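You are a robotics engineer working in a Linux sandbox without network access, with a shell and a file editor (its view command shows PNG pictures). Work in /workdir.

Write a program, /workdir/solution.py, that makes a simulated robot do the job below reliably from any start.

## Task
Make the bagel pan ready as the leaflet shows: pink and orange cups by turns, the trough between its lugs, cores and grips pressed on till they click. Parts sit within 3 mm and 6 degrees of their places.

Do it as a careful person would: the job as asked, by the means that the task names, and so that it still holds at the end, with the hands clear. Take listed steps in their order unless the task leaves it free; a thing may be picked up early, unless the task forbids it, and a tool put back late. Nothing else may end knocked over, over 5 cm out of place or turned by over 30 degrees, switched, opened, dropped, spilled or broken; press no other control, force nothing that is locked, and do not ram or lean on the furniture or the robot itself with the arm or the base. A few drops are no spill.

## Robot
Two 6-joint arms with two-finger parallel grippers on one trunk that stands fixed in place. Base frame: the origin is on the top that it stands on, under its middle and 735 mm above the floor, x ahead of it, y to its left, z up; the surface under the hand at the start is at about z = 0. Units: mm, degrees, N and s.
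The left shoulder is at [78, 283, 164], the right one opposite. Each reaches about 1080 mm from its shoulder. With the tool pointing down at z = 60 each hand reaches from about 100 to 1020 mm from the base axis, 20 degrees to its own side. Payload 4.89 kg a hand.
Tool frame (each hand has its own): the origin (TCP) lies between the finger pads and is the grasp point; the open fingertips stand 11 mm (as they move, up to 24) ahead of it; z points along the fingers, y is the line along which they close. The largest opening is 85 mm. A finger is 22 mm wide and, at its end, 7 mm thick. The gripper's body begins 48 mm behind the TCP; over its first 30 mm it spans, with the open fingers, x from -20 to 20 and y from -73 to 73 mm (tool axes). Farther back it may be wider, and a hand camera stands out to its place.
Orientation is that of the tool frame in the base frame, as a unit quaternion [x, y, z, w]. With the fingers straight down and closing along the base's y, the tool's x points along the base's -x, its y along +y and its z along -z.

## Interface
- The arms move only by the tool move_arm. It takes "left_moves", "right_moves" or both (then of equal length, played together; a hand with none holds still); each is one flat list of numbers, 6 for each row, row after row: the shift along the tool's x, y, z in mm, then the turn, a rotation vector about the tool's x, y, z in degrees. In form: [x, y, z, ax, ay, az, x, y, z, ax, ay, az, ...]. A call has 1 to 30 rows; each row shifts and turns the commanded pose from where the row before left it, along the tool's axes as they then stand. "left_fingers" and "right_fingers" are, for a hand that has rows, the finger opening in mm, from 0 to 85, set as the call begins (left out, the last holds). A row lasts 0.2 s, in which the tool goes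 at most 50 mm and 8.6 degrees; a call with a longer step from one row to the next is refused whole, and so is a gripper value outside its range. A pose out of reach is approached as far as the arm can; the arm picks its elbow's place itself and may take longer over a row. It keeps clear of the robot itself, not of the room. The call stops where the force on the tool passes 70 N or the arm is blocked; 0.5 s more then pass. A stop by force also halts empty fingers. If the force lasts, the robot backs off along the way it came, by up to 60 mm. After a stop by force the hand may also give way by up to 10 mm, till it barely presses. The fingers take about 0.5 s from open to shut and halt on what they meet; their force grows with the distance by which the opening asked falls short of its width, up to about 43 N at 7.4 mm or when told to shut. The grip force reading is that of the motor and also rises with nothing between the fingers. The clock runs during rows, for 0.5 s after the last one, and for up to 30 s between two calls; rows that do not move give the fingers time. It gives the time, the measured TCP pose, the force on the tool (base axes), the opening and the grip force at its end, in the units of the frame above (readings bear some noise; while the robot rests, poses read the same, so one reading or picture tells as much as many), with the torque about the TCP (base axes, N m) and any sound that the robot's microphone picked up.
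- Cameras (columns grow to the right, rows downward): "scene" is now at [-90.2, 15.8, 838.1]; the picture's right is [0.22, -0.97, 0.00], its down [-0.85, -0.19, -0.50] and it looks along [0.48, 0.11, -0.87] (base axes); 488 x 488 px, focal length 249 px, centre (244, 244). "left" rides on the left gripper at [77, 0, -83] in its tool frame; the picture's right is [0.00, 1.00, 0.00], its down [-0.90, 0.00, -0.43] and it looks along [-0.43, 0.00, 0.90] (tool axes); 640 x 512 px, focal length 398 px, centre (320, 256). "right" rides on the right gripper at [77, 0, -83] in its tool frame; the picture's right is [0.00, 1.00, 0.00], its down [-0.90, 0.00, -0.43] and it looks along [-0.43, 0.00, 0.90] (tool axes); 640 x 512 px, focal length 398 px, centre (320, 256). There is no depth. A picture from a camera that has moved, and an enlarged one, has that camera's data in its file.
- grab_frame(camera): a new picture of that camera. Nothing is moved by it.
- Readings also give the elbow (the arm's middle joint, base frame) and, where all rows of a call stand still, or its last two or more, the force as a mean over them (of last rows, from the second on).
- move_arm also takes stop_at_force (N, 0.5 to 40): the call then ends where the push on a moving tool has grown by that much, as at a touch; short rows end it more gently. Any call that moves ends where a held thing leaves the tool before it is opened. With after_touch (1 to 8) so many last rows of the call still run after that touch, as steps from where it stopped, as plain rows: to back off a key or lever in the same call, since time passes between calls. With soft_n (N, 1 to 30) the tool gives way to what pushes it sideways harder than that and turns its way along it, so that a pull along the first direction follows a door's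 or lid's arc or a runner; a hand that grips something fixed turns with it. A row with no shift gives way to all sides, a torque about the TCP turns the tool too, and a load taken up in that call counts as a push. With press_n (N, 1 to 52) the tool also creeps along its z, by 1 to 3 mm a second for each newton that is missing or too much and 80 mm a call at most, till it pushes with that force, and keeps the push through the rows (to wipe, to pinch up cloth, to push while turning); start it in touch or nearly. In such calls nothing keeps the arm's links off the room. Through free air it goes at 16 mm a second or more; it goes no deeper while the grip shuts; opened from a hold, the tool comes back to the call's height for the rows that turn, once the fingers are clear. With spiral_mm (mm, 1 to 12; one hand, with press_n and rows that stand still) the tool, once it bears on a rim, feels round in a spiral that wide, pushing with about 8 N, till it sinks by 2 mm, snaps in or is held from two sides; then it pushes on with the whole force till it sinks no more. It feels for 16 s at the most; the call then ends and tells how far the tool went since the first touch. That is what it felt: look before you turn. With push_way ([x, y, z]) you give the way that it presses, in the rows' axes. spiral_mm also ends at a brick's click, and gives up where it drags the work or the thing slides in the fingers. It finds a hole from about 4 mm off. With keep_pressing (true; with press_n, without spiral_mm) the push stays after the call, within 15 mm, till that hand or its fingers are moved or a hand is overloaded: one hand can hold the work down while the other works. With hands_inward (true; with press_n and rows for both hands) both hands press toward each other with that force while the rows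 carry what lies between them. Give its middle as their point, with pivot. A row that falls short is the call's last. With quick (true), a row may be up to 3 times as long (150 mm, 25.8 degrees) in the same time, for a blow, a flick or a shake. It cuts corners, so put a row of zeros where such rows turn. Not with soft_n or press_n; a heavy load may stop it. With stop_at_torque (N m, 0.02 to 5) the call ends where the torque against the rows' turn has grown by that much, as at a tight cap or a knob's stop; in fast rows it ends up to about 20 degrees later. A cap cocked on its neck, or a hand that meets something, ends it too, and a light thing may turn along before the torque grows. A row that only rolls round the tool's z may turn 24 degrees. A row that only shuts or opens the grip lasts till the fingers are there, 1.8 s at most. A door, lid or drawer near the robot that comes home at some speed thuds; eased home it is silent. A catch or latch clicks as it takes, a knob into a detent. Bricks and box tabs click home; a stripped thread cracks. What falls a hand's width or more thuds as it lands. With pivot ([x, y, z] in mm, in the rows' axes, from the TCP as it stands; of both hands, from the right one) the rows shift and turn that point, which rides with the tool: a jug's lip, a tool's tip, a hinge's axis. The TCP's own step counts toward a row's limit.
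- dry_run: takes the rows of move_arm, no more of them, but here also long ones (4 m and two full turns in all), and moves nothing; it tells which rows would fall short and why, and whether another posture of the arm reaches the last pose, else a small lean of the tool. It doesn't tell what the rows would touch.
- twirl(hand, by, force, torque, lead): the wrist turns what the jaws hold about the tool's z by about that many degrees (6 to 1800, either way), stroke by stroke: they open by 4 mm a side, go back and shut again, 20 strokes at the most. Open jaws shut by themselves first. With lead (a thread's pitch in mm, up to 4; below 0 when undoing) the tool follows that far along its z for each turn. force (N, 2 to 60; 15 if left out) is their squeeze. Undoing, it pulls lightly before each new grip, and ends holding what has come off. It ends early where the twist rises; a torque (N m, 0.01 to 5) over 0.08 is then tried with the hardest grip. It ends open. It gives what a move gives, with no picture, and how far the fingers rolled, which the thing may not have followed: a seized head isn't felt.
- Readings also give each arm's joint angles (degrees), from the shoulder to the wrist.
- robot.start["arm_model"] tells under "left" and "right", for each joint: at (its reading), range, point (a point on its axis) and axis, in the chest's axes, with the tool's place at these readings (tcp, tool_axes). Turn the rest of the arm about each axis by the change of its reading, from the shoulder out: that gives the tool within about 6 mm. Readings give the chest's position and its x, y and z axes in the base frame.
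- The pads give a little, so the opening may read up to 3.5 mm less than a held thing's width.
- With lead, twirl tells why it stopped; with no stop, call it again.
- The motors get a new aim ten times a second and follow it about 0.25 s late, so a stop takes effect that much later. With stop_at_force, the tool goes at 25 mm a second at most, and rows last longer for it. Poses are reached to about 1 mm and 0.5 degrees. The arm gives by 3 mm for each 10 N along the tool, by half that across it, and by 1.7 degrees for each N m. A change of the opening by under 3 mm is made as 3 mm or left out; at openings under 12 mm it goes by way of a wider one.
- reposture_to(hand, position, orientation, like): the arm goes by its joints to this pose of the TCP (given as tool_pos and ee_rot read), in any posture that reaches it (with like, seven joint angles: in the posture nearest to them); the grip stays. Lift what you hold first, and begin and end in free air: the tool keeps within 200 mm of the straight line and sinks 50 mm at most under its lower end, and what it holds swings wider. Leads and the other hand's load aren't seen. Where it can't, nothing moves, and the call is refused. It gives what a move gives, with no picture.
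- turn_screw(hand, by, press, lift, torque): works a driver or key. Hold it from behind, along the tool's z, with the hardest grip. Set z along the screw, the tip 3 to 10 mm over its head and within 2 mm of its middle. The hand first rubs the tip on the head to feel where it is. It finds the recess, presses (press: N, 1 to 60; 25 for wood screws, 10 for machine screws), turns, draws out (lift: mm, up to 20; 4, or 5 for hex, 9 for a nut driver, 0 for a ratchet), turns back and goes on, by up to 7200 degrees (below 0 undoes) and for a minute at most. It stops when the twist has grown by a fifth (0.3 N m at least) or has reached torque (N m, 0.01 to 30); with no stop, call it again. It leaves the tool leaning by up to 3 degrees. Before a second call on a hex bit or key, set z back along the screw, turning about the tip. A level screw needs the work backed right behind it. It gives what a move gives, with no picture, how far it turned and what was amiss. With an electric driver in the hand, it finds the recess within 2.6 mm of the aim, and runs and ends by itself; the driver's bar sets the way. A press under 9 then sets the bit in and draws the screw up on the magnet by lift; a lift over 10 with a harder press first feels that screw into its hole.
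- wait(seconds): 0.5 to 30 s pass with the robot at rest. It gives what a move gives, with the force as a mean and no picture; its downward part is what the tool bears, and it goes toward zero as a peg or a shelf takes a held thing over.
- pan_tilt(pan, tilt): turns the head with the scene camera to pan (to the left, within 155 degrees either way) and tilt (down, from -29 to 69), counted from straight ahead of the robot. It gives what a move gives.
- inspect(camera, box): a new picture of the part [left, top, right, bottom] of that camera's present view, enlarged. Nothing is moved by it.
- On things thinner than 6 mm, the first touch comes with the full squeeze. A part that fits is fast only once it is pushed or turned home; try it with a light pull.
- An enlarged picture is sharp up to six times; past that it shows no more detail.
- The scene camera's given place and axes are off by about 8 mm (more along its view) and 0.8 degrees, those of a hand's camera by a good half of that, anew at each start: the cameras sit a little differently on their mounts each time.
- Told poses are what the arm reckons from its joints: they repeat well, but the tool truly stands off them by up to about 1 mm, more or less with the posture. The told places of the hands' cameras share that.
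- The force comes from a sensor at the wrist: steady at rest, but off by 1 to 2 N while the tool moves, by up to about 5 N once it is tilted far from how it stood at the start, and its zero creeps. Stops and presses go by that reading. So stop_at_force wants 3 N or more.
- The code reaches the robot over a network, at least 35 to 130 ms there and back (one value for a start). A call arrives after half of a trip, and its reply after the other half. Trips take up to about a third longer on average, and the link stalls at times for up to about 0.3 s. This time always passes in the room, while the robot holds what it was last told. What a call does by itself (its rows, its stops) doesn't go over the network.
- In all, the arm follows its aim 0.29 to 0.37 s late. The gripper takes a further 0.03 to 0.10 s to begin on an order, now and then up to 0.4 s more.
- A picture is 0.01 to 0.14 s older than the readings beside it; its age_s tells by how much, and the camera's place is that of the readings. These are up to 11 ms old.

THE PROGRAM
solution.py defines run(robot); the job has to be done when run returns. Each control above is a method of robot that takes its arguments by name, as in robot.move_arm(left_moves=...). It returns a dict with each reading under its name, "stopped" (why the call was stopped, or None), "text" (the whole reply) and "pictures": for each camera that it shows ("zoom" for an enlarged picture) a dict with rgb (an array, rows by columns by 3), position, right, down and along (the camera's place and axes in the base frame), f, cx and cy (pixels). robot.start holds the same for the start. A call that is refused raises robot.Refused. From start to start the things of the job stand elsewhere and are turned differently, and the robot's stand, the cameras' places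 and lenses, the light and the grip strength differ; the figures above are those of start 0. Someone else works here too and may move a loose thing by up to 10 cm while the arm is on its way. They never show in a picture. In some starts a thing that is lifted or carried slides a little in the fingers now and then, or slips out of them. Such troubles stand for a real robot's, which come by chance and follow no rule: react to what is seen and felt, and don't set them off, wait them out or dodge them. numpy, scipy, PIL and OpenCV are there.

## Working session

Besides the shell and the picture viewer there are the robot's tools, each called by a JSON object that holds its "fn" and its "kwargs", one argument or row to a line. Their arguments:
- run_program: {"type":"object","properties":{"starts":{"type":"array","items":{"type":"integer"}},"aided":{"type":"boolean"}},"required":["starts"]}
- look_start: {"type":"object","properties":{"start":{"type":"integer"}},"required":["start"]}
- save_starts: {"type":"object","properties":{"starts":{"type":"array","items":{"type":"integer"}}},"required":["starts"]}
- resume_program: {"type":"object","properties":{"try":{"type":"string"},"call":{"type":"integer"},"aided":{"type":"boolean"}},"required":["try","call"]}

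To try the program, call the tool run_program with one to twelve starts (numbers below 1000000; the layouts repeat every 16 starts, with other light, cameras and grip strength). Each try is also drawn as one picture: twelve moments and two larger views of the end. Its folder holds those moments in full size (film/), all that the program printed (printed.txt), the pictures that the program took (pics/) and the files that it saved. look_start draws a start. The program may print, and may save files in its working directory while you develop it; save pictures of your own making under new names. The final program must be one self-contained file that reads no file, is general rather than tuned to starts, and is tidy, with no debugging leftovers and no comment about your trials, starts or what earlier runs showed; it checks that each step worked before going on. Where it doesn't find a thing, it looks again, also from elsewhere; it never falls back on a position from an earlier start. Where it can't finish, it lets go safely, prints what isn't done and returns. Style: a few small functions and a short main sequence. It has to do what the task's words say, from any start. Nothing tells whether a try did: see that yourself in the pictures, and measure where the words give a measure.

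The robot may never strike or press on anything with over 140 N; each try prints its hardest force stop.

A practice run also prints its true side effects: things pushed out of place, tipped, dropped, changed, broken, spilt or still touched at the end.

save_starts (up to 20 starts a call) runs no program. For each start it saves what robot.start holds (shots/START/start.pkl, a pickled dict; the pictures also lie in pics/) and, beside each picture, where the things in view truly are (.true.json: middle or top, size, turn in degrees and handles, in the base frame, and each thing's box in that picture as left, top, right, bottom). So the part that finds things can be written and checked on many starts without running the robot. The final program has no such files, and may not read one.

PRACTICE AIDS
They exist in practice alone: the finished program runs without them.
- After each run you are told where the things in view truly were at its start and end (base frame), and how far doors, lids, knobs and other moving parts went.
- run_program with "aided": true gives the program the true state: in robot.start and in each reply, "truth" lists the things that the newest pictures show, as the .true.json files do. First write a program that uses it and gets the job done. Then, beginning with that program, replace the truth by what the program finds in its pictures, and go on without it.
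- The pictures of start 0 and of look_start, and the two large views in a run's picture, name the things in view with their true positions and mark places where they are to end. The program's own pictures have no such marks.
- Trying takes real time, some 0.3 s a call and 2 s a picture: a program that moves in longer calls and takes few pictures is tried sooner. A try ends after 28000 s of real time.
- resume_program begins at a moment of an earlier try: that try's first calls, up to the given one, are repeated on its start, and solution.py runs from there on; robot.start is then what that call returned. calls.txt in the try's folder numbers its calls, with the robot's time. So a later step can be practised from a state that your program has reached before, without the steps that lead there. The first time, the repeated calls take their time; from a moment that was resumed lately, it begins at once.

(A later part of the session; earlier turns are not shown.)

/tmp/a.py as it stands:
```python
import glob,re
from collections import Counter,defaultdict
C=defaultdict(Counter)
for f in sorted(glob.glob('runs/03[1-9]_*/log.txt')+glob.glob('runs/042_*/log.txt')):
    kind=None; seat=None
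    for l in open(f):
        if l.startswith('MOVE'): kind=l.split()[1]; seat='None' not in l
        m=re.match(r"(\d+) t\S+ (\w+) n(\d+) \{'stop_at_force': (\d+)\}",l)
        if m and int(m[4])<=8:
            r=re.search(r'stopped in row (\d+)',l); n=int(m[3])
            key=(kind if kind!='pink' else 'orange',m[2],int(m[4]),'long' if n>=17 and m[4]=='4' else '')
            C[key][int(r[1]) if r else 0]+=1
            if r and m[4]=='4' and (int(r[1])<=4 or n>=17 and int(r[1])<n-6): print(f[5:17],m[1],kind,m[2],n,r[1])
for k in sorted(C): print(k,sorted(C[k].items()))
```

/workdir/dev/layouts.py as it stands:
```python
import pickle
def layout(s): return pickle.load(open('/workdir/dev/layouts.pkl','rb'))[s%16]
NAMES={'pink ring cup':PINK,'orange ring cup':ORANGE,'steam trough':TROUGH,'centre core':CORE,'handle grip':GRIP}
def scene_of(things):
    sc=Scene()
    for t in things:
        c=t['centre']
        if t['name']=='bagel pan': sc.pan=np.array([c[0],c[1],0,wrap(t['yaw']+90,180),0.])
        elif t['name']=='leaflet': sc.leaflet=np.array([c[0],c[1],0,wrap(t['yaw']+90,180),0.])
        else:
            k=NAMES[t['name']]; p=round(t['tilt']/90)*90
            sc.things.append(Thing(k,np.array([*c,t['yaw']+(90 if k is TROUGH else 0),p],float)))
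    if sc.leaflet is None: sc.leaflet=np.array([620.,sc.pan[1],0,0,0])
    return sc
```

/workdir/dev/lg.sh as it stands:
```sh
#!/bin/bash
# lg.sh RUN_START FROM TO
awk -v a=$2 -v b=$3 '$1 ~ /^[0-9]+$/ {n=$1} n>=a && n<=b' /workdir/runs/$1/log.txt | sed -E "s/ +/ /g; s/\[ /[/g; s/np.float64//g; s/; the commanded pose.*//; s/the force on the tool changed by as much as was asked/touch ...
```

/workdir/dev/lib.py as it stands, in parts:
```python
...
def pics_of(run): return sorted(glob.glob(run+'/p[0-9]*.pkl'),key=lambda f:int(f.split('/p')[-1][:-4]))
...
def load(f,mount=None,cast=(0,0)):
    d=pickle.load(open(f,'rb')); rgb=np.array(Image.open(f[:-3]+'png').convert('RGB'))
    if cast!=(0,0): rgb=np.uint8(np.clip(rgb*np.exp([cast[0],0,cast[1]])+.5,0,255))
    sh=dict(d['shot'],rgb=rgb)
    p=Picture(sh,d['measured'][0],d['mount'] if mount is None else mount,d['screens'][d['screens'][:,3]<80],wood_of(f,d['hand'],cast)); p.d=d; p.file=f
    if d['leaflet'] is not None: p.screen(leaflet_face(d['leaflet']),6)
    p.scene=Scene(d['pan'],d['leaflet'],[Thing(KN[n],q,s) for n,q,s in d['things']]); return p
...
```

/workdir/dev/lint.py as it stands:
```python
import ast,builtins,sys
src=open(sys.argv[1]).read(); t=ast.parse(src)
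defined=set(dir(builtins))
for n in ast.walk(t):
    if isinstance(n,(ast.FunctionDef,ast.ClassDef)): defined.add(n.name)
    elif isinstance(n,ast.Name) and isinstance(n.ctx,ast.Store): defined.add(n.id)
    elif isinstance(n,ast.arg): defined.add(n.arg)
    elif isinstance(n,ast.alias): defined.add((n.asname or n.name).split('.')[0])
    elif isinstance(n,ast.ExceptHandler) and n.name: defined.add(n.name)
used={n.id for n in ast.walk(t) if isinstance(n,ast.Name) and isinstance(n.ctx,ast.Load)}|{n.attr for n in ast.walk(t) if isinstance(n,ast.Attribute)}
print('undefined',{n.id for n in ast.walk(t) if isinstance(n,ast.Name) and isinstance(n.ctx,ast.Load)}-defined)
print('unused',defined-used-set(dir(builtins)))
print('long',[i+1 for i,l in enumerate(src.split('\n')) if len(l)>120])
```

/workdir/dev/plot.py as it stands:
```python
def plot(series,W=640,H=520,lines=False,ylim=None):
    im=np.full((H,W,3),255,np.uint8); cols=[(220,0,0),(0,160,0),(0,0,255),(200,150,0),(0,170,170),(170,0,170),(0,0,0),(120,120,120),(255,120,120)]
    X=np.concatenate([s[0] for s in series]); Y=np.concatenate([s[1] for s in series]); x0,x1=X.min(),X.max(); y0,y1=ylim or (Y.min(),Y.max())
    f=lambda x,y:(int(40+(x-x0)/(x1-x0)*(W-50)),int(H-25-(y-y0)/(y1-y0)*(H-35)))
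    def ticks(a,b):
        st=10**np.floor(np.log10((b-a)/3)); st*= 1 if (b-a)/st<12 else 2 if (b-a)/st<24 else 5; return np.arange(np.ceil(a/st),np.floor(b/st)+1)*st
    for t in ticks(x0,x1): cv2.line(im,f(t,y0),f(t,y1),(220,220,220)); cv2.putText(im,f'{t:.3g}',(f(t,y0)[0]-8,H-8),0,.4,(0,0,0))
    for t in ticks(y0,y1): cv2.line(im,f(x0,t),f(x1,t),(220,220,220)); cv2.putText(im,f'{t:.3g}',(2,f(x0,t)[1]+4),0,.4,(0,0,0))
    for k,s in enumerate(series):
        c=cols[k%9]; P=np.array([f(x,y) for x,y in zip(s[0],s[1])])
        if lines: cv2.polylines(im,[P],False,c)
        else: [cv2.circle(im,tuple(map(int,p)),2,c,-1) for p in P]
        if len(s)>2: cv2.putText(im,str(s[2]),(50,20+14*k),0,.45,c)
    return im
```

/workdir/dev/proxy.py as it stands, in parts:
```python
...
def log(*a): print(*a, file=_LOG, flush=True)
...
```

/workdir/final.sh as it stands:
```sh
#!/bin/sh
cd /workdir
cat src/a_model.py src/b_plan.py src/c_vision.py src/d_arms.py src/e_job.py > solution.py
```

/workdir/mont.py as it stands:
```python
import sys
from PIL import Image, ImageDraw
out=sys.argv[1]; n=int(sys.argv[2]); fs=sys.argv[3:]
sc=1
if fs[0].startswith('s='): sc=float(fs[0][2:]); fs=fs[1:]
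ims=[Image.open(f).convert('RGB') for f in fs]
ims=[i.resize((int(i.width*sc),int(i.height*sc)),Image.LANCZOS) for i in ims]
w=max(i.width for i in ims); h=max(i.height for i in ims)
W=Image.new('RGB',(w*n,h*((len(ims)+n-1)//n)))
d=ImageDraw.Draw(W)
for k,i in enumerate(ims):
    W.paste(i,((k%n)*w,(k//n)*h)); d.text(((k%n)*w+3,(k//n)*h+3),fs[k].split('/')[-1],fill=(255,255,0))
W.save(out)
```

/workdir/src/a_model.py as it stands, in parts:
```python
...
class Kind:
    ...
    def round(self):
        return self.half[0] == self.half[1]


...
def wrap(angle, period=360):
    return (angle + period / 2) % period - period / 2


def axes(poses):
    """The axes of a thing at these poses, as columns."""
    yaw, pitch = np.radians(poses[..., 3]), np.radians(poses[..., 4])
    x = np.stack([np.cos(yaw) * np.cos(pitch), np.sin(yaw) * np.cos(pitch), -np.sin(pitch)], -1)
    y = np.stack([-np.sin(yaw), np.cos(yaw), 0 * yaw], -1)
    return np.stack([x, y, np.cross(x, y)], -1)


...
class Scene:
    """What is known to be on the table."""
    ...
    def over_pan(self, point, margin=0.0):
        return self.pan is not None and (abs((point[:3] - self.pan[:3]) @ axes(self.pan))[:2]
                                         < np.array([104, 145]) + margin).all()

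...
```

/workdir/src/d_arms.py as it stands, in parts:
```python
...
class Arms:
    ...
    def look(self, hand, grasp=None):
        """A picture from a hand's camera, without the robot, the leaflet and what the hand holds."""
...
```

```bash
cd /workdir && sed -i "s/kind=None; seat=None/kind='none'; seat=None/" /tmp/a.py && python3 /tmp/a.py | tail -n +5; dev/lg.sh 039_start179 74 84 200
```

```text
('core', 'left', 4, 'long') [(20, 2), (21, 4)]
('core', 'left', 7, '') [(0, 20)]
('core', 'left', 8, '') [(17, 1), (18, 4)]
('core', 'right', 4, 'long') [(20, 95), (21, 98), (22, 23)]
('core', 'right', 7, '') [(0, 1251)]
('core', 'right', 8, '') [(8, 6), (9, 5), (10, 10), (11, 1), (15, 6), (16, 19), (17, 156), (18, 268), (19, 47)]
('grip', 'left', 4, 'long') [(17, 1), (20, 6), (21, 4), (22, 3)]
('grip', 'left', 7, '') [(0, 42)]
('grip', 'left', 8, '') [(17, 4), (18, 8), (19, 2)]
('grip', 'right', 4, 'long') [(19, 1), (20, 34), (21, 22), (22, 7)]
('grip', 'right', 7, '') [(0, 361)]
('grip', 'right', 8, '') [(10, 1), (15, 2), (16, 1), (17, 18), (18, 57), (19, 61), (20, 7)]
('none', 'left', 7, '') [(0, 1)]
('orange', 'left', 3, '') [(0, 3), (6, 14), (7, 139), (8, 304), (9, 49)]
('orange', 'left', 4, 'long') [(0, 3), (17, 1), (18, 7), (19, 10), (20, 2)]
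('orange', 'left', 7, '') [(0, 1043), (12, 1)]
('trough', 'left', 4, '') [(12, 1)]
('trough', 'left', 7, '') [(0, 2)]
('trough', 'right', 4, '') [(3, 1), (4, 3), (5, 7), (6, 48), (7, 39), (8, 7), (9, 2), (10, 8), (11, 42), (12, 34)]
('trough', 'right', 4, 'long') [(19, 1), (20, 6)]
('trough', 'right', 7, '') [(0, 293), (2, 1)]
75 t105.5 right n2 {} [236.9, 8.0, 87.5] F [-1.0, -0.8, 0.8] w 28.0 20.5
76 look right [237.48 8.35 87.43 92.09 19.96] steam trough [237.0, 2.0, 67.0] yaw -88.0 tilt 2 rel [-1.33 0.22 21.32]
77 t108.4 right n9 {stop: 7} [237.6, 8.3, 49.6] F [-0.6, -0.3, 1.2] w 28.0 21.0
78 t110.7 right n13 {stop: 4} [237.8, 8.2, 42.5] F [-0.9, -0.5, 1.0] w 28.0 20.6 stopped in row 8 : touch
insert trough (0, 0) [-0.03 -0.37 5.1 0.08 -0.29] False
79 t111.9 right n2 {} [238.0, 7.9, 49.0] F [-1.1, -0.6, 0.3] w 28.0 20.7
80 t113.1 right n2 {stop: 7} [238.7, 8.9, 48.5] F [-1.2, -0.6, 0.5] w 28.0 21.3
81 t114.5 right n13 {stop: 4} [238.8, 9.2, 46.9] F [-1.0, -0.1, 1.3] w 28.0 21.2 stopped in row 4 : touch
insert trough (1.2, 0) [0.97 0.63 9.5 0. 0.38] False
82 t115.7 right n2 {} [238.9, 8.8, 49.1] F [-0.9, -0.3, 0.6] w 28.0 20.5
83 t116.8 right n2 {stop: 7} [236.2, 8.1, 49.8] F [-0.6, -0.2, 0.4] w 28.0 20.1
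84 t118.4 right n13 {stop: 4} [237.0, 8.6, 46.2] F [-0.9, -0.2, 2.0] w 28.0 21.1 stopped in row 5 : touch
insert trough (-1.2, 0) [-0.83 0.03 8.8 0.08 -0.29] False
```

```bash
cd /workdir && cat > /tmp/a.py <<'E'
exec(open('/workdir/dev/lib.py').read())
import re
import matplotlib; matplotlib.use('Agg')
R=[]
for f in sorted(glob.glob('runs/02[68]_*/log.txt')+glob.glob('runs/03[1-9]_*/log.txt')+glob.glob('runs/042_*/log.txt')):
    kind='';look=None
    for l in open(f):
        if l.startswith('MOVE'): kind=l.split()[1] if 'None' not in l else ''
        if kind!='trough': continue
        m=re.match(r"(\d+) look",l)
        if m: look=pickle.load(open(f[:-7]+f'p{int(m[1]):03d}.pkl','rb'))
        m=re.match(r"(\d+) t\S+ (\w+) n13 \{'stop_at_force': 4\} (\[.*?\])",l)
        if m and look['truth']:
            T={t['name']:t for t in look['truth']}
            if 'steam trough' not in T or 'bagel pan' not in T: continue
            d=np.array(eval(m[3]))-look['measured'][0]; c=np.array(T['steam trough']['centre'])+d; P=T['bagel pan']
            e=(c-P['centre'])@axes(np.array([0,0,0,P['yaw']+90,0.]))
            R.append((e[0],e[1],c[2]-16,wrap(T['steam trough']['yaw']-P['yaw'],180),T['steam trough'].get('tilt') or 0,look['poses'][look['hand']][4]))
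R=np.array(R); print(len(R)); np.save('/tmp/R.npy',R)
for lo,hi in ((-5,1.8),(1.8,4.5),(4.5,8.2),(8.2,20)):
    q=R[(R[:,2]>=lo)&(R[:,2]<hi)]; print(lo,hi,len(q),'|across|',np.percentile(abs(q[:,0]),[25,50,75,95]),'|along|',np.percentile(abs(q[:,1]),[25,50,75,95]),'yaw',np.mean(abs(q[:,3])).round(2),'tilt',q[:,4].mean().round(2))
print(R[R[:,2]>8.2].round(1))
E
sed -i '/matplotlib/d' /tmp/a.py; python3 /tmp/a.py; python3 - <<'E'
from PIL import Image
a=Image.open('/workdir/runs/042_start194/p058.png'); b=Image.open('/workdir/runs/042_start194/p072.png').crop((220,120,420,280)).resize((640,512),Image.LANCZOS)
c=Image.new('RGB',(1280,512)); c.paste(a,(0,0)); c.paste(b,(640,0)); c.save('/workdir/pics/a.png')
E
```

```text
204
-5 1.8 94 |across| [0.21 0.37 0.62 1.09] |along| [0.16 0.43 0.68 1.3 ] yaw 0.05 tilt 0.14
1.8 4.5 4 |across| [0.55 0.92 3.33 8.35] |along| [0.75 1.03 1.4  2.13] yaw 22.5 tilt 8.5
4.5 8.2 101 |across| [0.3  0.65 1.13 1.95] |along| [0.92 1.33 1.81 2.58] yaw 0.1 tilt 0.21
8.2 20 5 |across| [0.91 0.91 0.94 6.65] |along| [0.37 1.39 1.42 1.75] yaw 16.0 tilt 6.2
[[-8.1  1.4  8.8 80.  25.  25. ]
 [ 0.4  1.4  8.3  0.   0.  20. ]
 [ 0.9  0.2 10.4  0.   2.  20. ]
 [-0.9 -0.4  9.7  0.   2.  20. ]
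 [-0.9  1.8 10.3  0.   2.  20. ]]
```

View /workdir/pics/a.png

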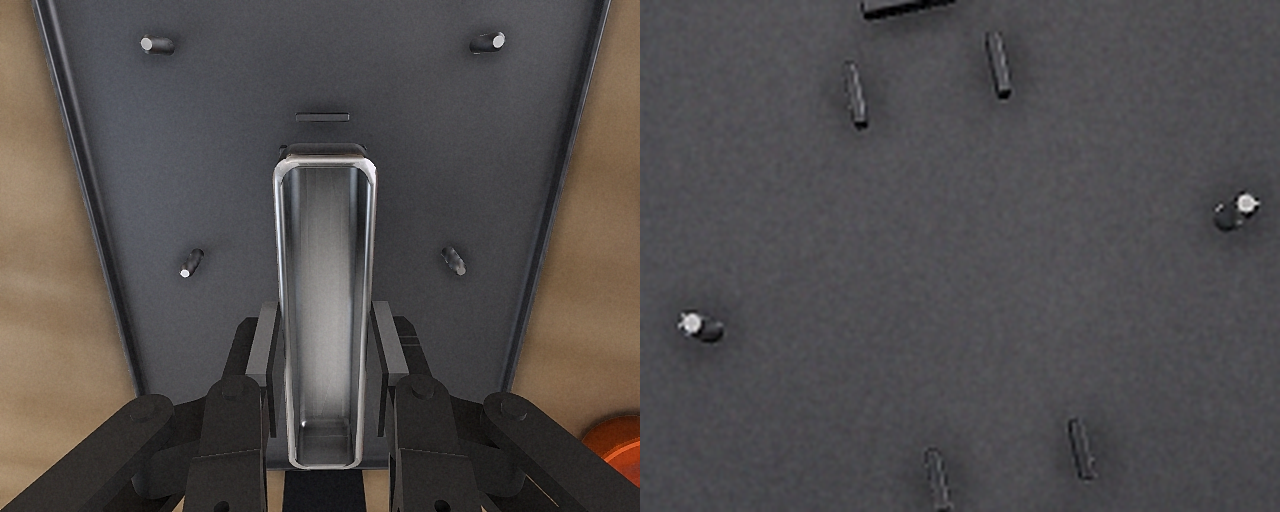

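```bash
cd /workdir && cat > /tmp/a.py <<'E'
exec(open('/workdir/dev/lib.py').read())
import re
n=0
for f in sorted(glob.glob('runs/02[68]_*/log.txt')+glob.glob('runs/03[1-9]_*/log.txt')+glob.glob('runs/042_*/log.txt')):
    if len(pics_of(f[:-8]))<60: continue
    n+=1; k=0; pan=pickle.load(open(pics_of(f[:-8])[20],'rb'))['pan']
    for l in open(f):
        if l.startswith('MOVE'): kind=l.split()[1]; seat='None' not in l; k+=1
        if 'left the tool' in l and l[0].isdigit():
            m=re.match(r"(\d+) t\S+ (\w+) n(\d+) \{.*?\} (\[.*?\]).*row (\d+)",l); p=np.array(eval(m[4]))
            print(f[5:-8],m[1],'move',k,kind,'seat' if seat else 'table','row',m[5],'of',m[3],p,'OVER PAN' if Scene(pan).over_pan(p) else '', 'FAILED' if open(f[:-7]+'printed.txt').read().strip() else '')
print(n)
E
python3 /tmp/a.py
```

```text
026_start33 370 move 17 grip table row 15 of 16 [ 514.4 -361.3   79.4]  
026_start35 433 move 18 core table row 17 of 19 [ 169.4 -232.4   80.4]  
026_start47 361 move 15 core table row 10 of 29 [ 408.5 -250.5   89.3]  
028_start72 317 move 14 core table row 25 of 30 [ 202.7 -108.7   89.6]  FAILED
028_start76 167 move 4 pink seat row 3 of 3 [159.7 163.6  84.1] OVER PAN 
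028_start78 334 move 16 grip table row 4 of 4 [ 501.5 -380.8   77.9]  
031_start83 85 move 1 trough seat row 4 of 4 [236.9   7.4  86.3] OVER PAN 
034_start115 61 move 1 trough seat row 4 of 4 [ 264.4 -274.9   87.4]  
034_start123 141 move 5 orange seat row 4 of 4 [381.8 323.7  86.1]  
035_start129 55 move 1 trough seat row 4 of 4 [ 426.3 -294.1   89.4]  
035_start131 539 move 25 core table row 16 of 17 [ 320.5 -291.    82.4]  FAILED
035_start135 55 move 1 trough seat row 4 of 4 [ 415.  -207.4   88. ]  
036_start131 433 move 19 core table row 9 of 23 [ 262.7 -236.9   86.9]  
036_start131 467 move 21 core table row 6 of 16 [ 330.2 -267.3   85.5]  
036_start143 55 move 1 trough seat row 4 of 4 [ 402.7 -354.3   87.7]  
036_start143 87 move 3 trough seat row 4 of 4 [ 418.4 -448.6   88.1]  
039_start144 330 move 15 grip seat row 4 of 4 [ 565.2 -138.6   82.9]  
039_start145 99 move 3 trough seat row 4 of 4 [ 396.3 -424.    88.4]  
039_start145 425 move 20 grip table row 16 of 16 [ 516.6 -360.3   77.5]  
039_start145 442 move 21 grip table row 4 of 4 [ 514.2 -336.8   78.3]  
039_start153 55 move 1 trough seat row 4 of 4 [ 383.5 -210.6   88.1]  FAILED
042_start188 55 move 1 trough seat row 4 of 4 [ 315.8 -203.    87.8]  
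042_start194 398 move 18 grip seat row 5 of 13 [ 475.7 -211.6  100.4]  
104
```

```bash
cd /workdir && rm -rf src_bak_042 && cp -r src src_bak_042 && ./final.sh && python3 dev/lint.py solution.py; grep -n "truth\|open(\|pickle\|log(" solution.py; md5sum solution.py; ls runs | grep -E "start(19[6-9]|20[0-9]|21[0-9])$"
```

```text
undefined set()
unused {'run', '_', '__init__'}
long []
651:        smooth = np.log(cv2.GaussianBlur(rgb, (0, 0), 1.0) + 4)
8e98ba64c606cd68543246ea94c4991d  solution.py
```

{"fn": "run_program", "kwargs": {
  "starts": [196,197,198,200,201,202,203,204,205,206,210,211]
}}

```text
start 196: the program ran to its end; ended at 557 s after 403 calls; force stops 0; side effects: none; picture: runs/043_start196/film.png
truly, at the start (base frame, mm): bagel pan middle [322.0, 64.0, 20.0], turned -80.0 degrees; pink ring cup middle [249.0, 292.0, 12.0], turned -89.0 degrees; orange ring cup middle [341.0, 288.0, 12.0], turned -83.0 degrees; pink ring cup middle [398.0, 390.0, 12.0], turned -90.0 degrees; orange ring cup middle [240.0, 388.0, 12.0], turned -102.0 degrees; pink ring cup middle [458.0, 286.0, 12.0], turned -99.0 degrees; orange ring cup middle [567.0, 386.0, 12.0], turned -94.0 degrees; steam trough middle [416.0, -225.0, 12.0], turned -96.0 degrees; centre core middle [476.0, -178.0, 17.0], turned -91.0 degrees; handle grip middle [589.0, -175.0, 13.0], turned -115.0 degrees; handle grip middle [488.0, -280.0, 13.0], turned -63.0 degrees; leaflet middle [610.0, 79.0, 133.0], turned -89.0 degrees
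truly, at the end (base frame, mm): bagel pan middle [322.0, 64.0, 20.0], turned -80.0 degrees; pink ring cup middle [246.0, 140.0, 16.0], turned -90.0 degrees; orange ring cup middle [365.0, 161.0, 16.0], turned -94.0 degrees; pink ring cup middle [279.0, -34.0, 16.0], turned -102.0 degrees; orange ring cup middle [263.0, 53.0, 16.0], turned -119.0 degrees; pink ring cup middle [381.0, 75.0, 16.0], turned -109.0 degrees; orange ring cup middle [397.0, -12.0, 16.0], turned -83.0 degrees; steam trough middle [322.0, 64.0, 16.0], turned -80.0 degrees; centre core middle [247.0, 140.0, 26.0], turned 164.0 degrees; centre core middle [365.0, 161.0, 26.0], turned -57.0 degrees; centre core middle [381.0, 75.0, 26.0], turned -114.0 degrees; centre core middle [397.0, -12.0, 26.0], turned -89.0 degrees; handle grip middle [348.0, -80.0, 35.0], turned -80.0 degrees; handle grip middle [295.0, 208.0, 35.0], turned -79.0 degrees; leaflet middle [610.0, 79.0, 133.0], turned -89.0 degrees

start 197: the program ran to its end; ended at 551 s after 373 calls; force stops 0; side effects: none; picture: runs/043_start197/film.png
truly, at the start (base frame, mm): bagel pan middle [277.0, -45.0, 20.0], turned -86.0 degrees; pink ring cup middle [198.0, 170.0, 12.0], turned -63.0 degrees; orange ring cup middle [334.0, 187.0, 12.0], turned -101.0 degrees; pink ring cup middle [354.0, 304.0, 12.0], turned -72.0 degrees; orange ring cup middle [257.0, 305.0, 12.0], turned -115.0 degrees; pink ring cup middle [425.0, 184.0, 12.0], turned 73.0 degrees; orange ring cup middle [453.0, 291.0, 12.0], turned -71.0 degrees; steam trough middle [366.0, -366.0, 12.0], turned -72.0 degrees; centre core middle [352.0, -253.0, 10.0], turned 76.0 degrees; handle grip middle [479.0, -296.0, 13.0],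 turned -96.0 degrees; handle grip middle [479.0, -363.0, 13.0], turned -116.0 degrees; leaflet middle [592.0, -27.0, 133.0], turned -90.0 degrees
truly, at the end (base frame, mm): bagel pan middle [277.0, -45.0, 20.0], turned -86.0 degrees; pink ring cup middle [211.0, 39.0, 16.0], turned -64.0 degrees; orange ring cup middle [330.0, 47.0, 16.0], turned -73.0 degrees; pink ring cup middle [224.0, -137.0, 16.0], turned -73.0 degrees; orange ring cup middle [217.0, -49.0, 16.0], turned -84.0 degrees; pink ring cup middle [338.0, -40.0, 16.0], turned 70.0 degrees; orange ring cup middle [344.0, -128.0, 16.0], turned -91.0 degrees; steam trough middle [277.0, -45.0, 16.0], turned -86.0 degrees; centre core middle [344.0, -128.0, 26.0], turned -78.0 degrees; centre core middle [211.0, 39.0, 26.0], turned -83.0 degrees; handle grip middle [288.0, -191.0, 35.0], turned -86.0 degrees; handle grip middle [267.0, 101.0, 35.0], turned -86.0 degrees

start 198: the program ran to its end; ended at 710 s after 499 calls; force stops 0; side effects: none; picture: runs/043_start198/film.png
truly, at the start (base frame, mm): bagel pan middle [364.0, 105.0, 20.0], turned -80.0 degrees; orange ring cup middle [313.0, 338.0, 12.0], turned -90.0 degrees; pink ring cup middle [394.0, 427.0, 12.0], turned -89.0 degrees; pink ring cup middle [480.0, 322.0, 12.0], turned -97.0 degrees; orange ring cup middle [498.0, 418.0, 12.0], turned -116.0 degrees; steam trough middle [420.0, -151.0, 12.0], turned -72.0 degrees; centre core middle [170.0, 1.0, 10.0], turned -70.0 degrees; centre core middle [223.0, -174.0, 10.0], turned 97.0 degrees; handle grip middle [502.0, -169.0, 13.0], turned -94.0 degrees; handle grip middle [527.0, -253.0, 13.0], turned -88.0 degrees; leaflet middle [635.0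, 144.0, 133.0], turned -90.0 degrees
truly, at the end (base frame, mm): bagel pan middle [364.0, 105.0, 20.0], turned -80.0 degrees; pink ring cup middle [290.0, 181.0, 16.0], turned -50.0 degrees; orange ring cup middle [408.0, 201.0, 16.0], turned -105.0 degrees; pink ring cup middle [320.0, 8.0, 16.0], turned -107.0 degrees; orange ring cup middle [305.0, 94.0, 16.0], turned 159.0 degrees; pink ring cup middle [423.0, 115.0, 16.0], turned -100.0 degrees; orange ring cup middle [438.0, 28.0, 16.0], turned -117.0 degrees; steam trough middle [364.0, 105.0, 16.0], turned -80.0 degrees; centre core middle [305.0, 94.0, 26.0], turned 76.0 degrees; centre core middle [320.0, 8.0, 26.0], turned -69.0 degrees; centre core middle [408.0, 201.0, 26.0], turned -80.0 degrees; centre core middle [423.0, 115.0, 26.0], turned -124.0 degrees; centre core middle [438.0, 28.0, 26.0], turned -124.0 degrees; handle grip middle [389.0, -40.0, 35.0], turned -80.0 degrees; handle grip middle [339.0, 249.0, 35.0], turned -80.0 degrees; leaflet middle [635.0, 144.0, 133.0], turned -90.0 degrees

start 200: the program ran to its end; ended at 616 s after 425 calls; force stops 0; side effects: none; picture: runs/043_start200/film.png
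truly, at the start (base frame, mm): bagel pan middle [341.0, 11.0, 20.0], turned 90.0 degrees; pink ring cup middle [213.0, 252.0, 12.0], turned -69.0 degrees; orange ring cup middle [373.0, 233.0, 12.0], turned -106.0 degrees; pink ring cup middle [401.0, 325.0, 12.0], turned -92.0 degrees; orange ring cup middle [230.0, 351.0, 12.0], turned -95.0 degrees; pink ring cup middle [497.0, 188.0, 12.0], turned -91.0 degrees; orange ring cup middle [600.0, 314.0, 12.0], turned -56.0 degrees; steam trough middle [429.0, -300.0, 12.0], turned -82.0 degrees; centre core middle [188.0, -147.0, 17.0], turned -85.0 degrees; centre core middle [182.0, -250.0, 17.0], turned -76.0 degrees; centre core middle [282.0, -219.0, 10.0], turned 42.0 degrees; centre core middle [345.0, -271.0, 17.0], turned -80.0 degrees; centre core middle [232.0, -342.0, 17.0], turned -86.0 degrees; handle grip middle [463.0, -181.0, 13.0], turned -103.0 degrees; handle grip middle [523.0, -263.0, 9.0], turned 170.0 degrees; leaflet middle [644.0, 7.0, 133.0], turned -89.0 degrees
truly, at the end (base frame, mm): bagel pan middle [341.0, 11.0, 20.0], turned 89.0 degrees; pink ring cup middle [279.0, -77.0, 16.0], turned -56.0 degrees; orange ring cup middle [400.0, -78.0, 16.0], turned -97.0 degrees; pink ring cup middle [282.0, 99.0, 16.0], turned -105.0 degrees; orange ring cup middle [281.0, 11.0, 16.0], turned -123.0 degrees; pink ring cup middle [400.0, 10.0, 16.0], turned -90.0 degrees; orange ring cup middle [402.0, 98.0, 16.0], turned -57.0 degrees; steam trough middle [341.0, 11.0, 16.0], turned -91.0 degrees; centre core middle [401.0, 10.0, 26.0], turned -82.0 degrees; centre core middle [400.0, -78.0, 26.0], turned -89.0 degrees; centre core middle [281.0, 11.0, 26.0], turned -101.0 degrees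; centre core middle [280.0, -77.0, 26.0], turned 105.0 degrees; centre core middle [281.0, 99.0, 26.0], turned -88.0 degrees; handle grip middle [342.0, 157.0, 35.0], turned -91.0 degrees; handle grip middle [339.0, -136.0, 35.0], turned -90.0 degrees

start 201: the program ran to its end; ended at 723 s after 474 calls; force stops 0; side effects: none; picture: runs/043_start201/film.png
truly, at the start (base frame, mm): bagel pan middle [274.0, 105.0, 20.0], turned -81.0 degrees; orange ring cup middle [315.0, 325.0, 12.0], turned -97.0 degrees; pink ring cup middle [344.0, 444.0, 12.0], turned -75.0 degrees; pink ring cup middle [407.0, 328.0, 12.0], turned -29.0 degrees; orange ring cup middle [448.0, 456.0, 12.0], turned -84.0 degrees; steam trough middle [384.0, -210.0, 12.0], turned -96.0 degrees; centre core middle [242.0, -223.0, 10.0], turned 103.0 degrees; centre core middle [189.0, -182.0, 17.0], turned -108.0 degrees; centre core middle [297.0, -291.0, 10.0], turned 128.0 degrees; handle grip middle [447.0, -76.0, 9.0], turned -16.0 degrees; handle grip middle [556.0, -133.0, 13.0], turned -106.0 degrees; leaflet middle [595.0, 177.0, 133.0], turned -89.0 degrees
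truly, at the end (base frame, mm): bagel pan middle [274.0, 105.0, 20.0], turned -81.0 degrees; pink ring cup middle [201.0, 182.0, 16.0], turned -81.0 degrees; orange ring cup middle [320.0, 201.0, 16.0], turned -116.0 degrees; pink ring cup middle [229.0, 9.0, 16.0], turned -48.0 degrees; orange ring cup middle [215.0, 96.0, 16.0], turned 164.0 degrees; pink ring cup middle [334.0, 114.0, 16.0], turned -35.0 degrees; orange ring cup middle [347.0, 28.0, 16.0], turned -97.0 degrees; steam trough middle [274.0, 105.0, 16.0], turned -81.0 degrees; centre core middle [333.0, 114.0, 26.0], turned -120.0 degrees; centre core middle [347.0, 28.0, 26.0], turned -76.0 degrees; handle grip middle [251.0, 250.0, 35.0], turned 99.0 degrees; handle grip middle [297.0, -40.0, 35.0], turned -81.0 degrees; leaflet middle [595.0, 177.0, 133.0], turned -89.0 degrees

start 202: the program ran to its end; ended at 491 s after 369 calls; force stops 0; side effects: none; picture: runs/043_start202/film.png
truly, at the start (base frame, mm): bagel pan middle [326.0, 50.0, 20.0], turned -118.0 degrees; pink ring cup middle [240.0, 280.0, 12.0], turned -89.0 degrees; orange ring cup middle [377.0, 279.0, 12.0], turned -94.0 degrees; pink ring cup middle [393.0, 376.0, 12.0], turned -89.0 degrees; pink ring cup middle [471.0, 290.0, 12.0], turned -87.0 degrees; orange ring cup middle [504.0, 405.0, 12.0], turned -77.0 degrees; steam trough middle [405.0, -227.0, 12.0], turned -91.0 degrees; centre core middle [339.0, -317.0, 10.0], turned -26.0 degrees; handle grip middle [537.0, -209.0, 13.0], turned -110.0 degrees; handle grip middle [411.0, -333.0, 13.0], turned -82.0 degrees; leaflet middle [632.0, 100.0, 133.0], turned -90.0 degrees
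truly, at the end (base frame, mm): bagel pan middle [326.0, 51.0, 20.0], turned -119.0 degrees; pink ring cup middle [231.0, 2.0, 16.0], turned -90.0 degrees; orange ring cup middle [336.0, -55.0, 16.0], turned -101.0 degrees; pink ring cup middle [316.0, 157.0, 16.0], turned -91.0 degrees; orange ring cup middle [273.0, 80.0, 16.0], turned 44.0 degrees; pink ring cup middle [379.0, 22.0, 16.0], turned -88.0 degrees; orange ring cup middle [421.0, 99.0, 16.0], turned -80.0 degrees; steam trough middle [326.0, 51.0, 16.0], turned -119.0 degrees; centre core middle [378.0, 22.0, 26.0], turned -114.0 degrees; centre core middle [421.0, 99.0, 26.0], turned -118.0 degrees; handle grip middle [397.0, 179.0, 35.0], turned -119.0 degrees; handle grip middle [255.0, -77.0, 35.0], turned -119.0 degrees; leaflet middle [632.0, 100.0, 133.0], turned -90.0 degrees

start 203: the program ran to its end; ended at 656 s after 483 calls; force stops 0; side effects: none; picture: runs/043_start203/film.png
truly, at the start (base frame, mm): bagel pan middle [200.0, -46.0, 20.0], turned -90.0 degrees; pink ring cup middle [172.0, 178.0, 12.0], turned -114.0 degrees; orange ring cup middle [259.0, 179.0, 12.0], turned -90.0 degrees; pink ring cup middle [289.0, 284.0, 12.0], turned -97.0 degrees; orange ring cup middle [190.0, 305.0, 12.0], turned -65.0 degrees; pink ring cup middle [365.0, 113.0, 12.0], turned -68.0 degrees; orange ring cup middle [380.0, 325.0, 12.0], turned -70.0 degrees; steam trough middle [298.0, -355.0, 12.0], turned -96.0 degrees; centre core middle [69.0, -202.0, 10.0], turned -94.0 degrees; handle grip middle [415.0, -285.0, 9.0], turned 16.0 degrees; handle grip middle [357.0, -225.0, 13.0], turned -89.0 degrees; leaflet middle [542.0, -5.0, 133.0], turned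 -89.0 degrees
truly, at the end (base frame, mm): bagel pan middle [200.0, -45.0, 20.0], turned -90.0 degrees; pink ring cup middle [139.0, 42.0, 16.0], turned -128.0 degrees; orange ring cup middle [258.0, 43.0, 16.0], turned -118.0 degrees; pink ring cup middle [140.0, -134.0, 16.0], turned -85.0 degrees; orange ring cup middle [139.0, -46.0, 16.0], turned -58.0 degrees; pink ring cup middle [259.0, -45.0, 16.0], turned -65.0 degrees; orange ring cup middle [260.0, -133.0, 16.0], turned -100.0 degrees; steam trough middle [199.0, -45.0, 16.0], turned -90.0 degrees; centre core middle [140.0, -46.0, 26.0], turned 97.0 degrees; centre core middle [259.0, 43.0, 26.0], turned -171.0 degrees; centre core middle [260.0, -45.0, 26.0], turned -90.0 degrees; centre core middle [260.0, -133.0, 26.0], turned -105.0 degrees; handle grip middle [198.0, 101.0, 35.0], turned -90.0 degrees; handle grip middle [201.0, -192.0, 35.0], turned -90.0 degrees

start 204: the program ran to its end; ended at 698 s after 484 calls; force stops 0; side effects: none; picture: runs/043_start204/film.png
truly, at the start (base frame, mm): bagel pan middle [215.0, 83.0, 20.0], turned -88.0 degrees; orange ring cup middle [218.0, 286.0, 12.0], turned -99.0 degrees; pink ring cup middle [301.0, 395.0, 12.0], turned -98.0 degrees; pink ring cup middle [348.0, 293.0, 12.0], turned -89.0 degrees; orange ring cup middle [396.0, 433.0, 12.0], turned 160.0 degrees; steam trough middle [315.0, -203.0, 12.0], turned -96.0 degrees; centre core middle [131.0, -167.0, 10.0], turned -53.0 degrees; centre core middle [139.0, -252.0, 10.0], turned -116.0 degrees; centre core middle [213.0, -232.0, 17.0], turned -115.0 degrees; centre core middle [325.0, -113.0, 17.0], turned -95.0 degrees; centre core middle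 [195.0, -176.0, 17.0], turned -80.0 degrees; centre core middle [244.0, -329.0, 17.0], turned -115.0 degrees; handle grip middle [481.0, -168.0, 13.0], turned -114.0 degrees; handle grip middle [397.0, -216.0, 13.0], turned -98.0 degrees; leaflet middle [516.0, 116.0, 133.0], turned -89.0 degrees
truly, at the end (base frame, mm): bagel pan middle [216.0, 83.0, 20.0], turned -88.0 degrees; pink ring cup middle [153.0, 168.0, 16.0], turned -99.0 degrees; orange ring cup middle [273.0, 173.0, 16.0], turned -63.0 degrees; pink ring cup middle [160.0, -8.0, 16.0], turned -88.0 degrees; orange ring cup middle [156.0, 81.0, 16.0], turned -123.0 degrees; pink ring cup middle [276.0, 85.0, 16.0], turned -91.0 degrees; orange ring cup middle [280.0, -3.0, 16.0], turned -177.0 degrees; steam trough middle [215.0, 82.0, 16.0], turned -88.0 degrees; centre core middle [156.0, 80.0, 26.0], turned 131.0 degrees; centre core middle [152.0, 168.0, 26.0], turned -71.0 degrees; centre core middle [272.0, 173.0, 26.0], turned -134.0 degrees; centre core middle [279.0, -3.0, 26.0], turned -101.0 degrees; centre core middle [276.0, 85.0, 26.0], turned -84.0 degrees; centre core middle [159.0, -8.0, 26.0], turned -118.0 degrees; handle grip middle [222.0, -64.0, 35.0], turned -88.0 degrees; handle grip middle [210.0, 229.0, 35.0], turned -88.0 degrees

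start 205: the program ran to its end; ended at 521 s after 372 calls; force stops 0; side effects: none; picture: runs/043_start205/film.png
truly, at the start (base frame, mm): bagel pan middle [322.0, 104.0, 20.0], turned 54.0 degrees; pink ring cup middle [227.0, 332.0, 12.0], turned -91.0 degrees; orange ring cup middle [345.0, 342.0, 12.0], turned -94.0 degrees; pink ring cup middle [390.0, 442.0, 12.0], turned -82.0 degrees; pink ring cup middle [467.0, 336.0, 12.0], turned -88.0 degrees; orange ring cup middle [579.0, 430.0, 12.0], turned -123.0 degrees; steam trough middle [416.0, -164.0, 12.0], turned -110.0 degrees; centre core middle [215.0, -104.0, 17.0], turned -107.0 degrees; centre core middle [165.0, -119.0, 17.0], turned -58.0 degrees; centre core middle [288.0, -217.0, 17.0], turned -107.0 degrees; centre core middle [300.0, -135.0, 17.0], turned -99.0 degrees; centre core middle [352.0, -115.0, 17.0], turned -71.0 degrees; centre core middle [247.0, -164.0, 10.0], turned 12.0 degrees; handle grip middle [501.0, -155.0, 13.0], turned -99.0 degrees; handle grip middle [444.0, -272.0, 13.0], turned -111.0 degrees; leaflet middle [634.0, 108.0, 133.0], turned -94.0 degrees
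truly, at the end (base frame, mm): bagel pan middle [322.0, 104.0, 20.0], turned 54.0 degrees; pink ring cup middle [221.0, 67.0, 16.0], turned -90.0 degrees; orange ring cup middle [320.0, -3.0, 16.0], turned -100.0 degrees; pink ring cup middle [324.0, 210.0, 16.0], turned -96.0 degrees; orange ring cup middle [273.0, 138.0, 16.0], turned -69.0 degrees; pink ring cup middle [371.0, 69.0, 16.0], turned -99.0 degrees; orange ring cup middle [422.0, 140.0, 16.0], turned -138.0 degrees; steam trough middle [322.0, 104.0, 16.0], turned -125.0 degrees; centre core middle [324.0, 210.0, 26.0], turned -148.0 degrees; centre core middle [319.0, -3.0, 26.0], turned -55.0 degrees; centre core middle [273.0, 138.0, 26.0], turned -106.0 degrees; centre core middle [371.0, 69.0, 26.0], turned -92.0 degrees; centre core middle [422.0, 140.0, 26.0], turned -73.0 degrees; centre core middle [222.0, 67.0, 26.0], turned 141.0 degrees; handle grip middle [407.0, 223.0, 35.0], turned -125.0 degrees; handle grip middle [237.0, -16.0, 35.0], turned -125.0 degrees

start 206: the program ran to its end; ended at 572 s after 410 calls; force stops 0; side effects: none; picture: runs/043_start206/film.png
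truly, at the start (base frame, mm): bagel pan middle [330.0, -56.0, 20.0], turned -124.0 degrees; pink ring cup middle [275.0, 175.0, 12.0], turned -93.0 degrees; orange ring cup middle [356.0, 174.0, 12.0], turned 91.0 degrees; pink ring cup middle [406.0, 305.0, 12.0], turned -83.0 degrees; orange ring cup middle [184.0, 223.0, 12.0], turned -109.0 degrees; pink ring cup middle [466.0, 187.0, 12.0], turned -83.0 degrees; orange ring cup middle [550.0, 293.0, 12.0], turned -120.0 degrees; steam trough middle [420.0, -344.0, 12.0], turned -92.0 degrees; handle grip middle [499.0, -283.0, 13.0], turned -95.0 degrees; handle grip middle [503.0, -380.0, 9.0], turned -146.0 degrees; leaflet middle [623.0, -21.0, 133.0], turned -91.0 degrees
truly, at the end (base frame, mm): bagel pan middle [330.0, -56.0, 20.0], turned -124.0 degrees; pink ring cup middle [232.0, -95.0, 16.0], turned -96.0 degrees; orange ring cup middle [331.0, -162.0, 16.0], turned 80.0 degrees; pink ring cup middle [329.0, 51.0, 16.0], turned -94.0 degrees; orange ring cup middle [280.0, -22.0, 16.0], turned -109.0 degrees; pink ring cup middle [380.0, -89.0, 16.0], turned -101.0 degrees; orange ring cup middle [429.0, -16.0, 16.0], turned -133.0 degrees; steam trough middle [330.0, -56.0, 16.0], turned -123.0 degrees; centre core middle [329.0, 51.0, 26.0], turned -126.0 degrees; centre core middle [332.0, -162.0, 26.0], turned -119.0 degrees; centre core middle [380.0, -89.0, 26.0], turned -57.0 degrees; handle grip middle [412.0, 66.0, 35.0], turned -124.0 degrees; handle grip middle [249.0, -177.0, 35.0], turned -124.0 degrees

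start 210: the program ran to its end; ended at 604 s after 428 calls; force stops 0; side effects: none; picture: runs/043_start210/film.png
truly, at the start (base frame, mm): bagel pan middle [235.0, 30.0, 20.0], turned 12.0 degrees; pink ring cup middle [180.0, 229.0, 12.0], turned -83.0 degrees; orange ring cup middle [328.0, 239.0, 12.0], turned -94.0 degrees; pink ring cup middle [358.0, 345.0, 12.0], turned -87.0 degrees; orange ring cup middle [241.0, 367.0, 12.0], turned -101.0 degrees; pink ring cup middle [437.0, 224.0, 12.0], turned -85.0 degrees; orange ring cup middle [525.0, 277.0, 12.0], turned -104.0 degrees; steam trough middle [379.0, -269.0, 12.0], turned -90.0 degrees; centre core middle [260.0, -237.0, 17.0], turned -88.0 degrees; centre core middle [118.0, -161.0, 17.0], turned -96.0 degrees; centre core middle [243.0, -200.0, 17.0], turned -112.0 degrees; centre core middle [287.0, -152.0, 17.0], turned -106.0 degrees; centre core middle [201.0, -223.0, 17.0], turned -120.0 degrees; handle grip middle [440.0, -208.0, 9.0], turned 161.0 degrees; handle grip middle [536.0, -299.0, 13.0], turned -91.0 degrees; leaflet middle [588.0, 0.0, 133.0], turned -90.0 degrees
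truly, at the end (base frame, mm): bagel pan middle [236.0, 30.0, 20.0], turned 12.0 degrees; pink ring cup middle [137.0, 71.0, 16.0], turned -98.0 degrees; orange ring cup middle [223.0, 89.0, 16.0], turned -132.0 degrees; pink ring cup middle [248.0, -29.0, 16.0], turned -146.0 degrees; orange ring cup middle [162.0, -47.0, 16.0], turned -144.0 degrees; pink ring cup middle [309.0, 107.0, 16.0], turned -4.0 degrees; orange ring cup middle [334.0, -10.0, 16.0], turned -102.0 degrees; steam trough middle [236.0, 31.0, 16.0], turned -168.0 degrees; centre core middle [248.0, -29.0, 26.0], turned -89.0 degrees; centre core middle [223.0, 89.0, 26.0], turned -100.0 degrees; centre core middle [137.0, 71.0, 26.0], turned 116.0 degrees; centre core middle [309.0, 107.0, 26.0], turned -87.0 degrees; centre core middle [334.0, -11.0, 26.0], turned -109.0 degrees; centre core middle [162.0, -47.0, 26.0], turned -147.0 degrees; handle grip middle [92.0, 0.0, 35.0], turned -168.0 degrees; handle grip middle [379.0, 60.0, 35.0], turned -168.0 degrees

start 211: the program ran to its end; ended at 701 s after 490 calls; force stops 0; side effects: none; picture: runs/043_start211/film.png
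truly, at the start (base frame, mm): bagel pan middle [238.0, 3.0, 20.0], turned -88.0 degrees; pink ring cup middle [57.0, 247.0, 12.0], turned -102.0 degrees; orange ring cup middle [175.0, 230.0, 12.0], turned 22.0 degrees; pink ring cup middle [250.0, 325.0, 12.0], turned -99.0 degrees; orange ring cup middle [153.0, 329.0, 12.0], turned -85.0 degrees; pink ring cup middle [318.0, 221.0, 12.0], turned -100.0 degrees; orange ring cup middle [376.0, 344.0, 12.0], turned -101.0 degrees; steam trough middle [264.0, -281.0, 12.0], turned -97.0 degrees; centre core middle [-4.0, -84.0, 10.0], turned 80.0 degrees; centre core middle [41.0, -167.0, 10.0], turned 170.0 degrees; handle grip middle [268.0, -181.0, 13.0], turned -106.0 degrees; handle grip middle [442.0, -213.0, 13.0], turned -58.0 degrees; leaflet middle [469.0, 42.0, 133.0], turned -90.0 degrees
truly, at the end (base frame, mm): bagel pan middle [239.0, 3.0, 20.0], turned -88.0 degrees; pink ring cup middle [175.0, 89.0, 16.0], turned -40.0 degrees; orange ring cup middle [295.0, 94.0, 16.0], turned 66.0 degrees; pink ring cup middle [182.0, -87.0, 16.0], turned -85.0 degrees; orange ring cup middle [179.0, 1.0, 16.0], turned -101.0 degrees; pink ring cup middle [299.0, 6.0, 16.0], turned -103.0 degrees; orange ring cup middle [302.0, -83.0, 16.0], turned -66.0 degrees; steam trough middle [239.0, 3.0, 16.0], turned -88.0 degrees; centre core middle [302.0, -82.0, 26.0], turned -148.0 degrees; handle grip middle [244.0, -143.0, 35.0], turned -88.0 degrees; handle grip middle [233.0, 150.0, 35.0], turned 92.0 degrees; leaflet middle [469.0, 42.0, 133.0], turned -90.0 degrees
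```

```bash
cd /workdir; ls runs/043_start211; ls runs/043_start211/pics | tail -4; tail -5 runs/043_start211/calls.txt; wc -c runs/043_*/printed.txt; F=""; for d in runs/043_start*; do f=$(ls $d/pics/*.png | sort -V | tail -1); cp $f /tmp/$(basename $d).png; F="$F /tmp/$(basename $d).png"; done; python3 mont.py pics/a.png 4 $F; python3 -c "
from PIL import Image; im=Image.open('pics/a.png'); print(im.size); im.resize((1920,int(1920*im.size[1]/im.size[0]))).save('pics/a.png')"
```

```text
calls.txt
film
film.png
pics
printed.txt
solution.py
530_right.json
530_right.png
533_right.json
533_right.png
486 698.9 s move_arm
487 698.9 s dry_run
488 700.1 s move_arm
489 700.1 s dry_run
490 701.2 s move_arm
0 runs/043_start196/printed.txt
0 runs/043_start197/printed.txt
0 runs/043_start198/printed.txt
0 runs/043_start200/printed.txt
0 runs/043_start201/printed.txt
0 runs/043_start202/printed.txt
0 runs/043_start203/printed.txt
0 runs/043_start204/printed.txt
0 runs/043_start205/printed.txt
0 runs/043_start206/printed.txt
0 runs/043_start210/printed.txt
0 runs/043_start211/printed.txt
0 total
(2560, 1536)
```

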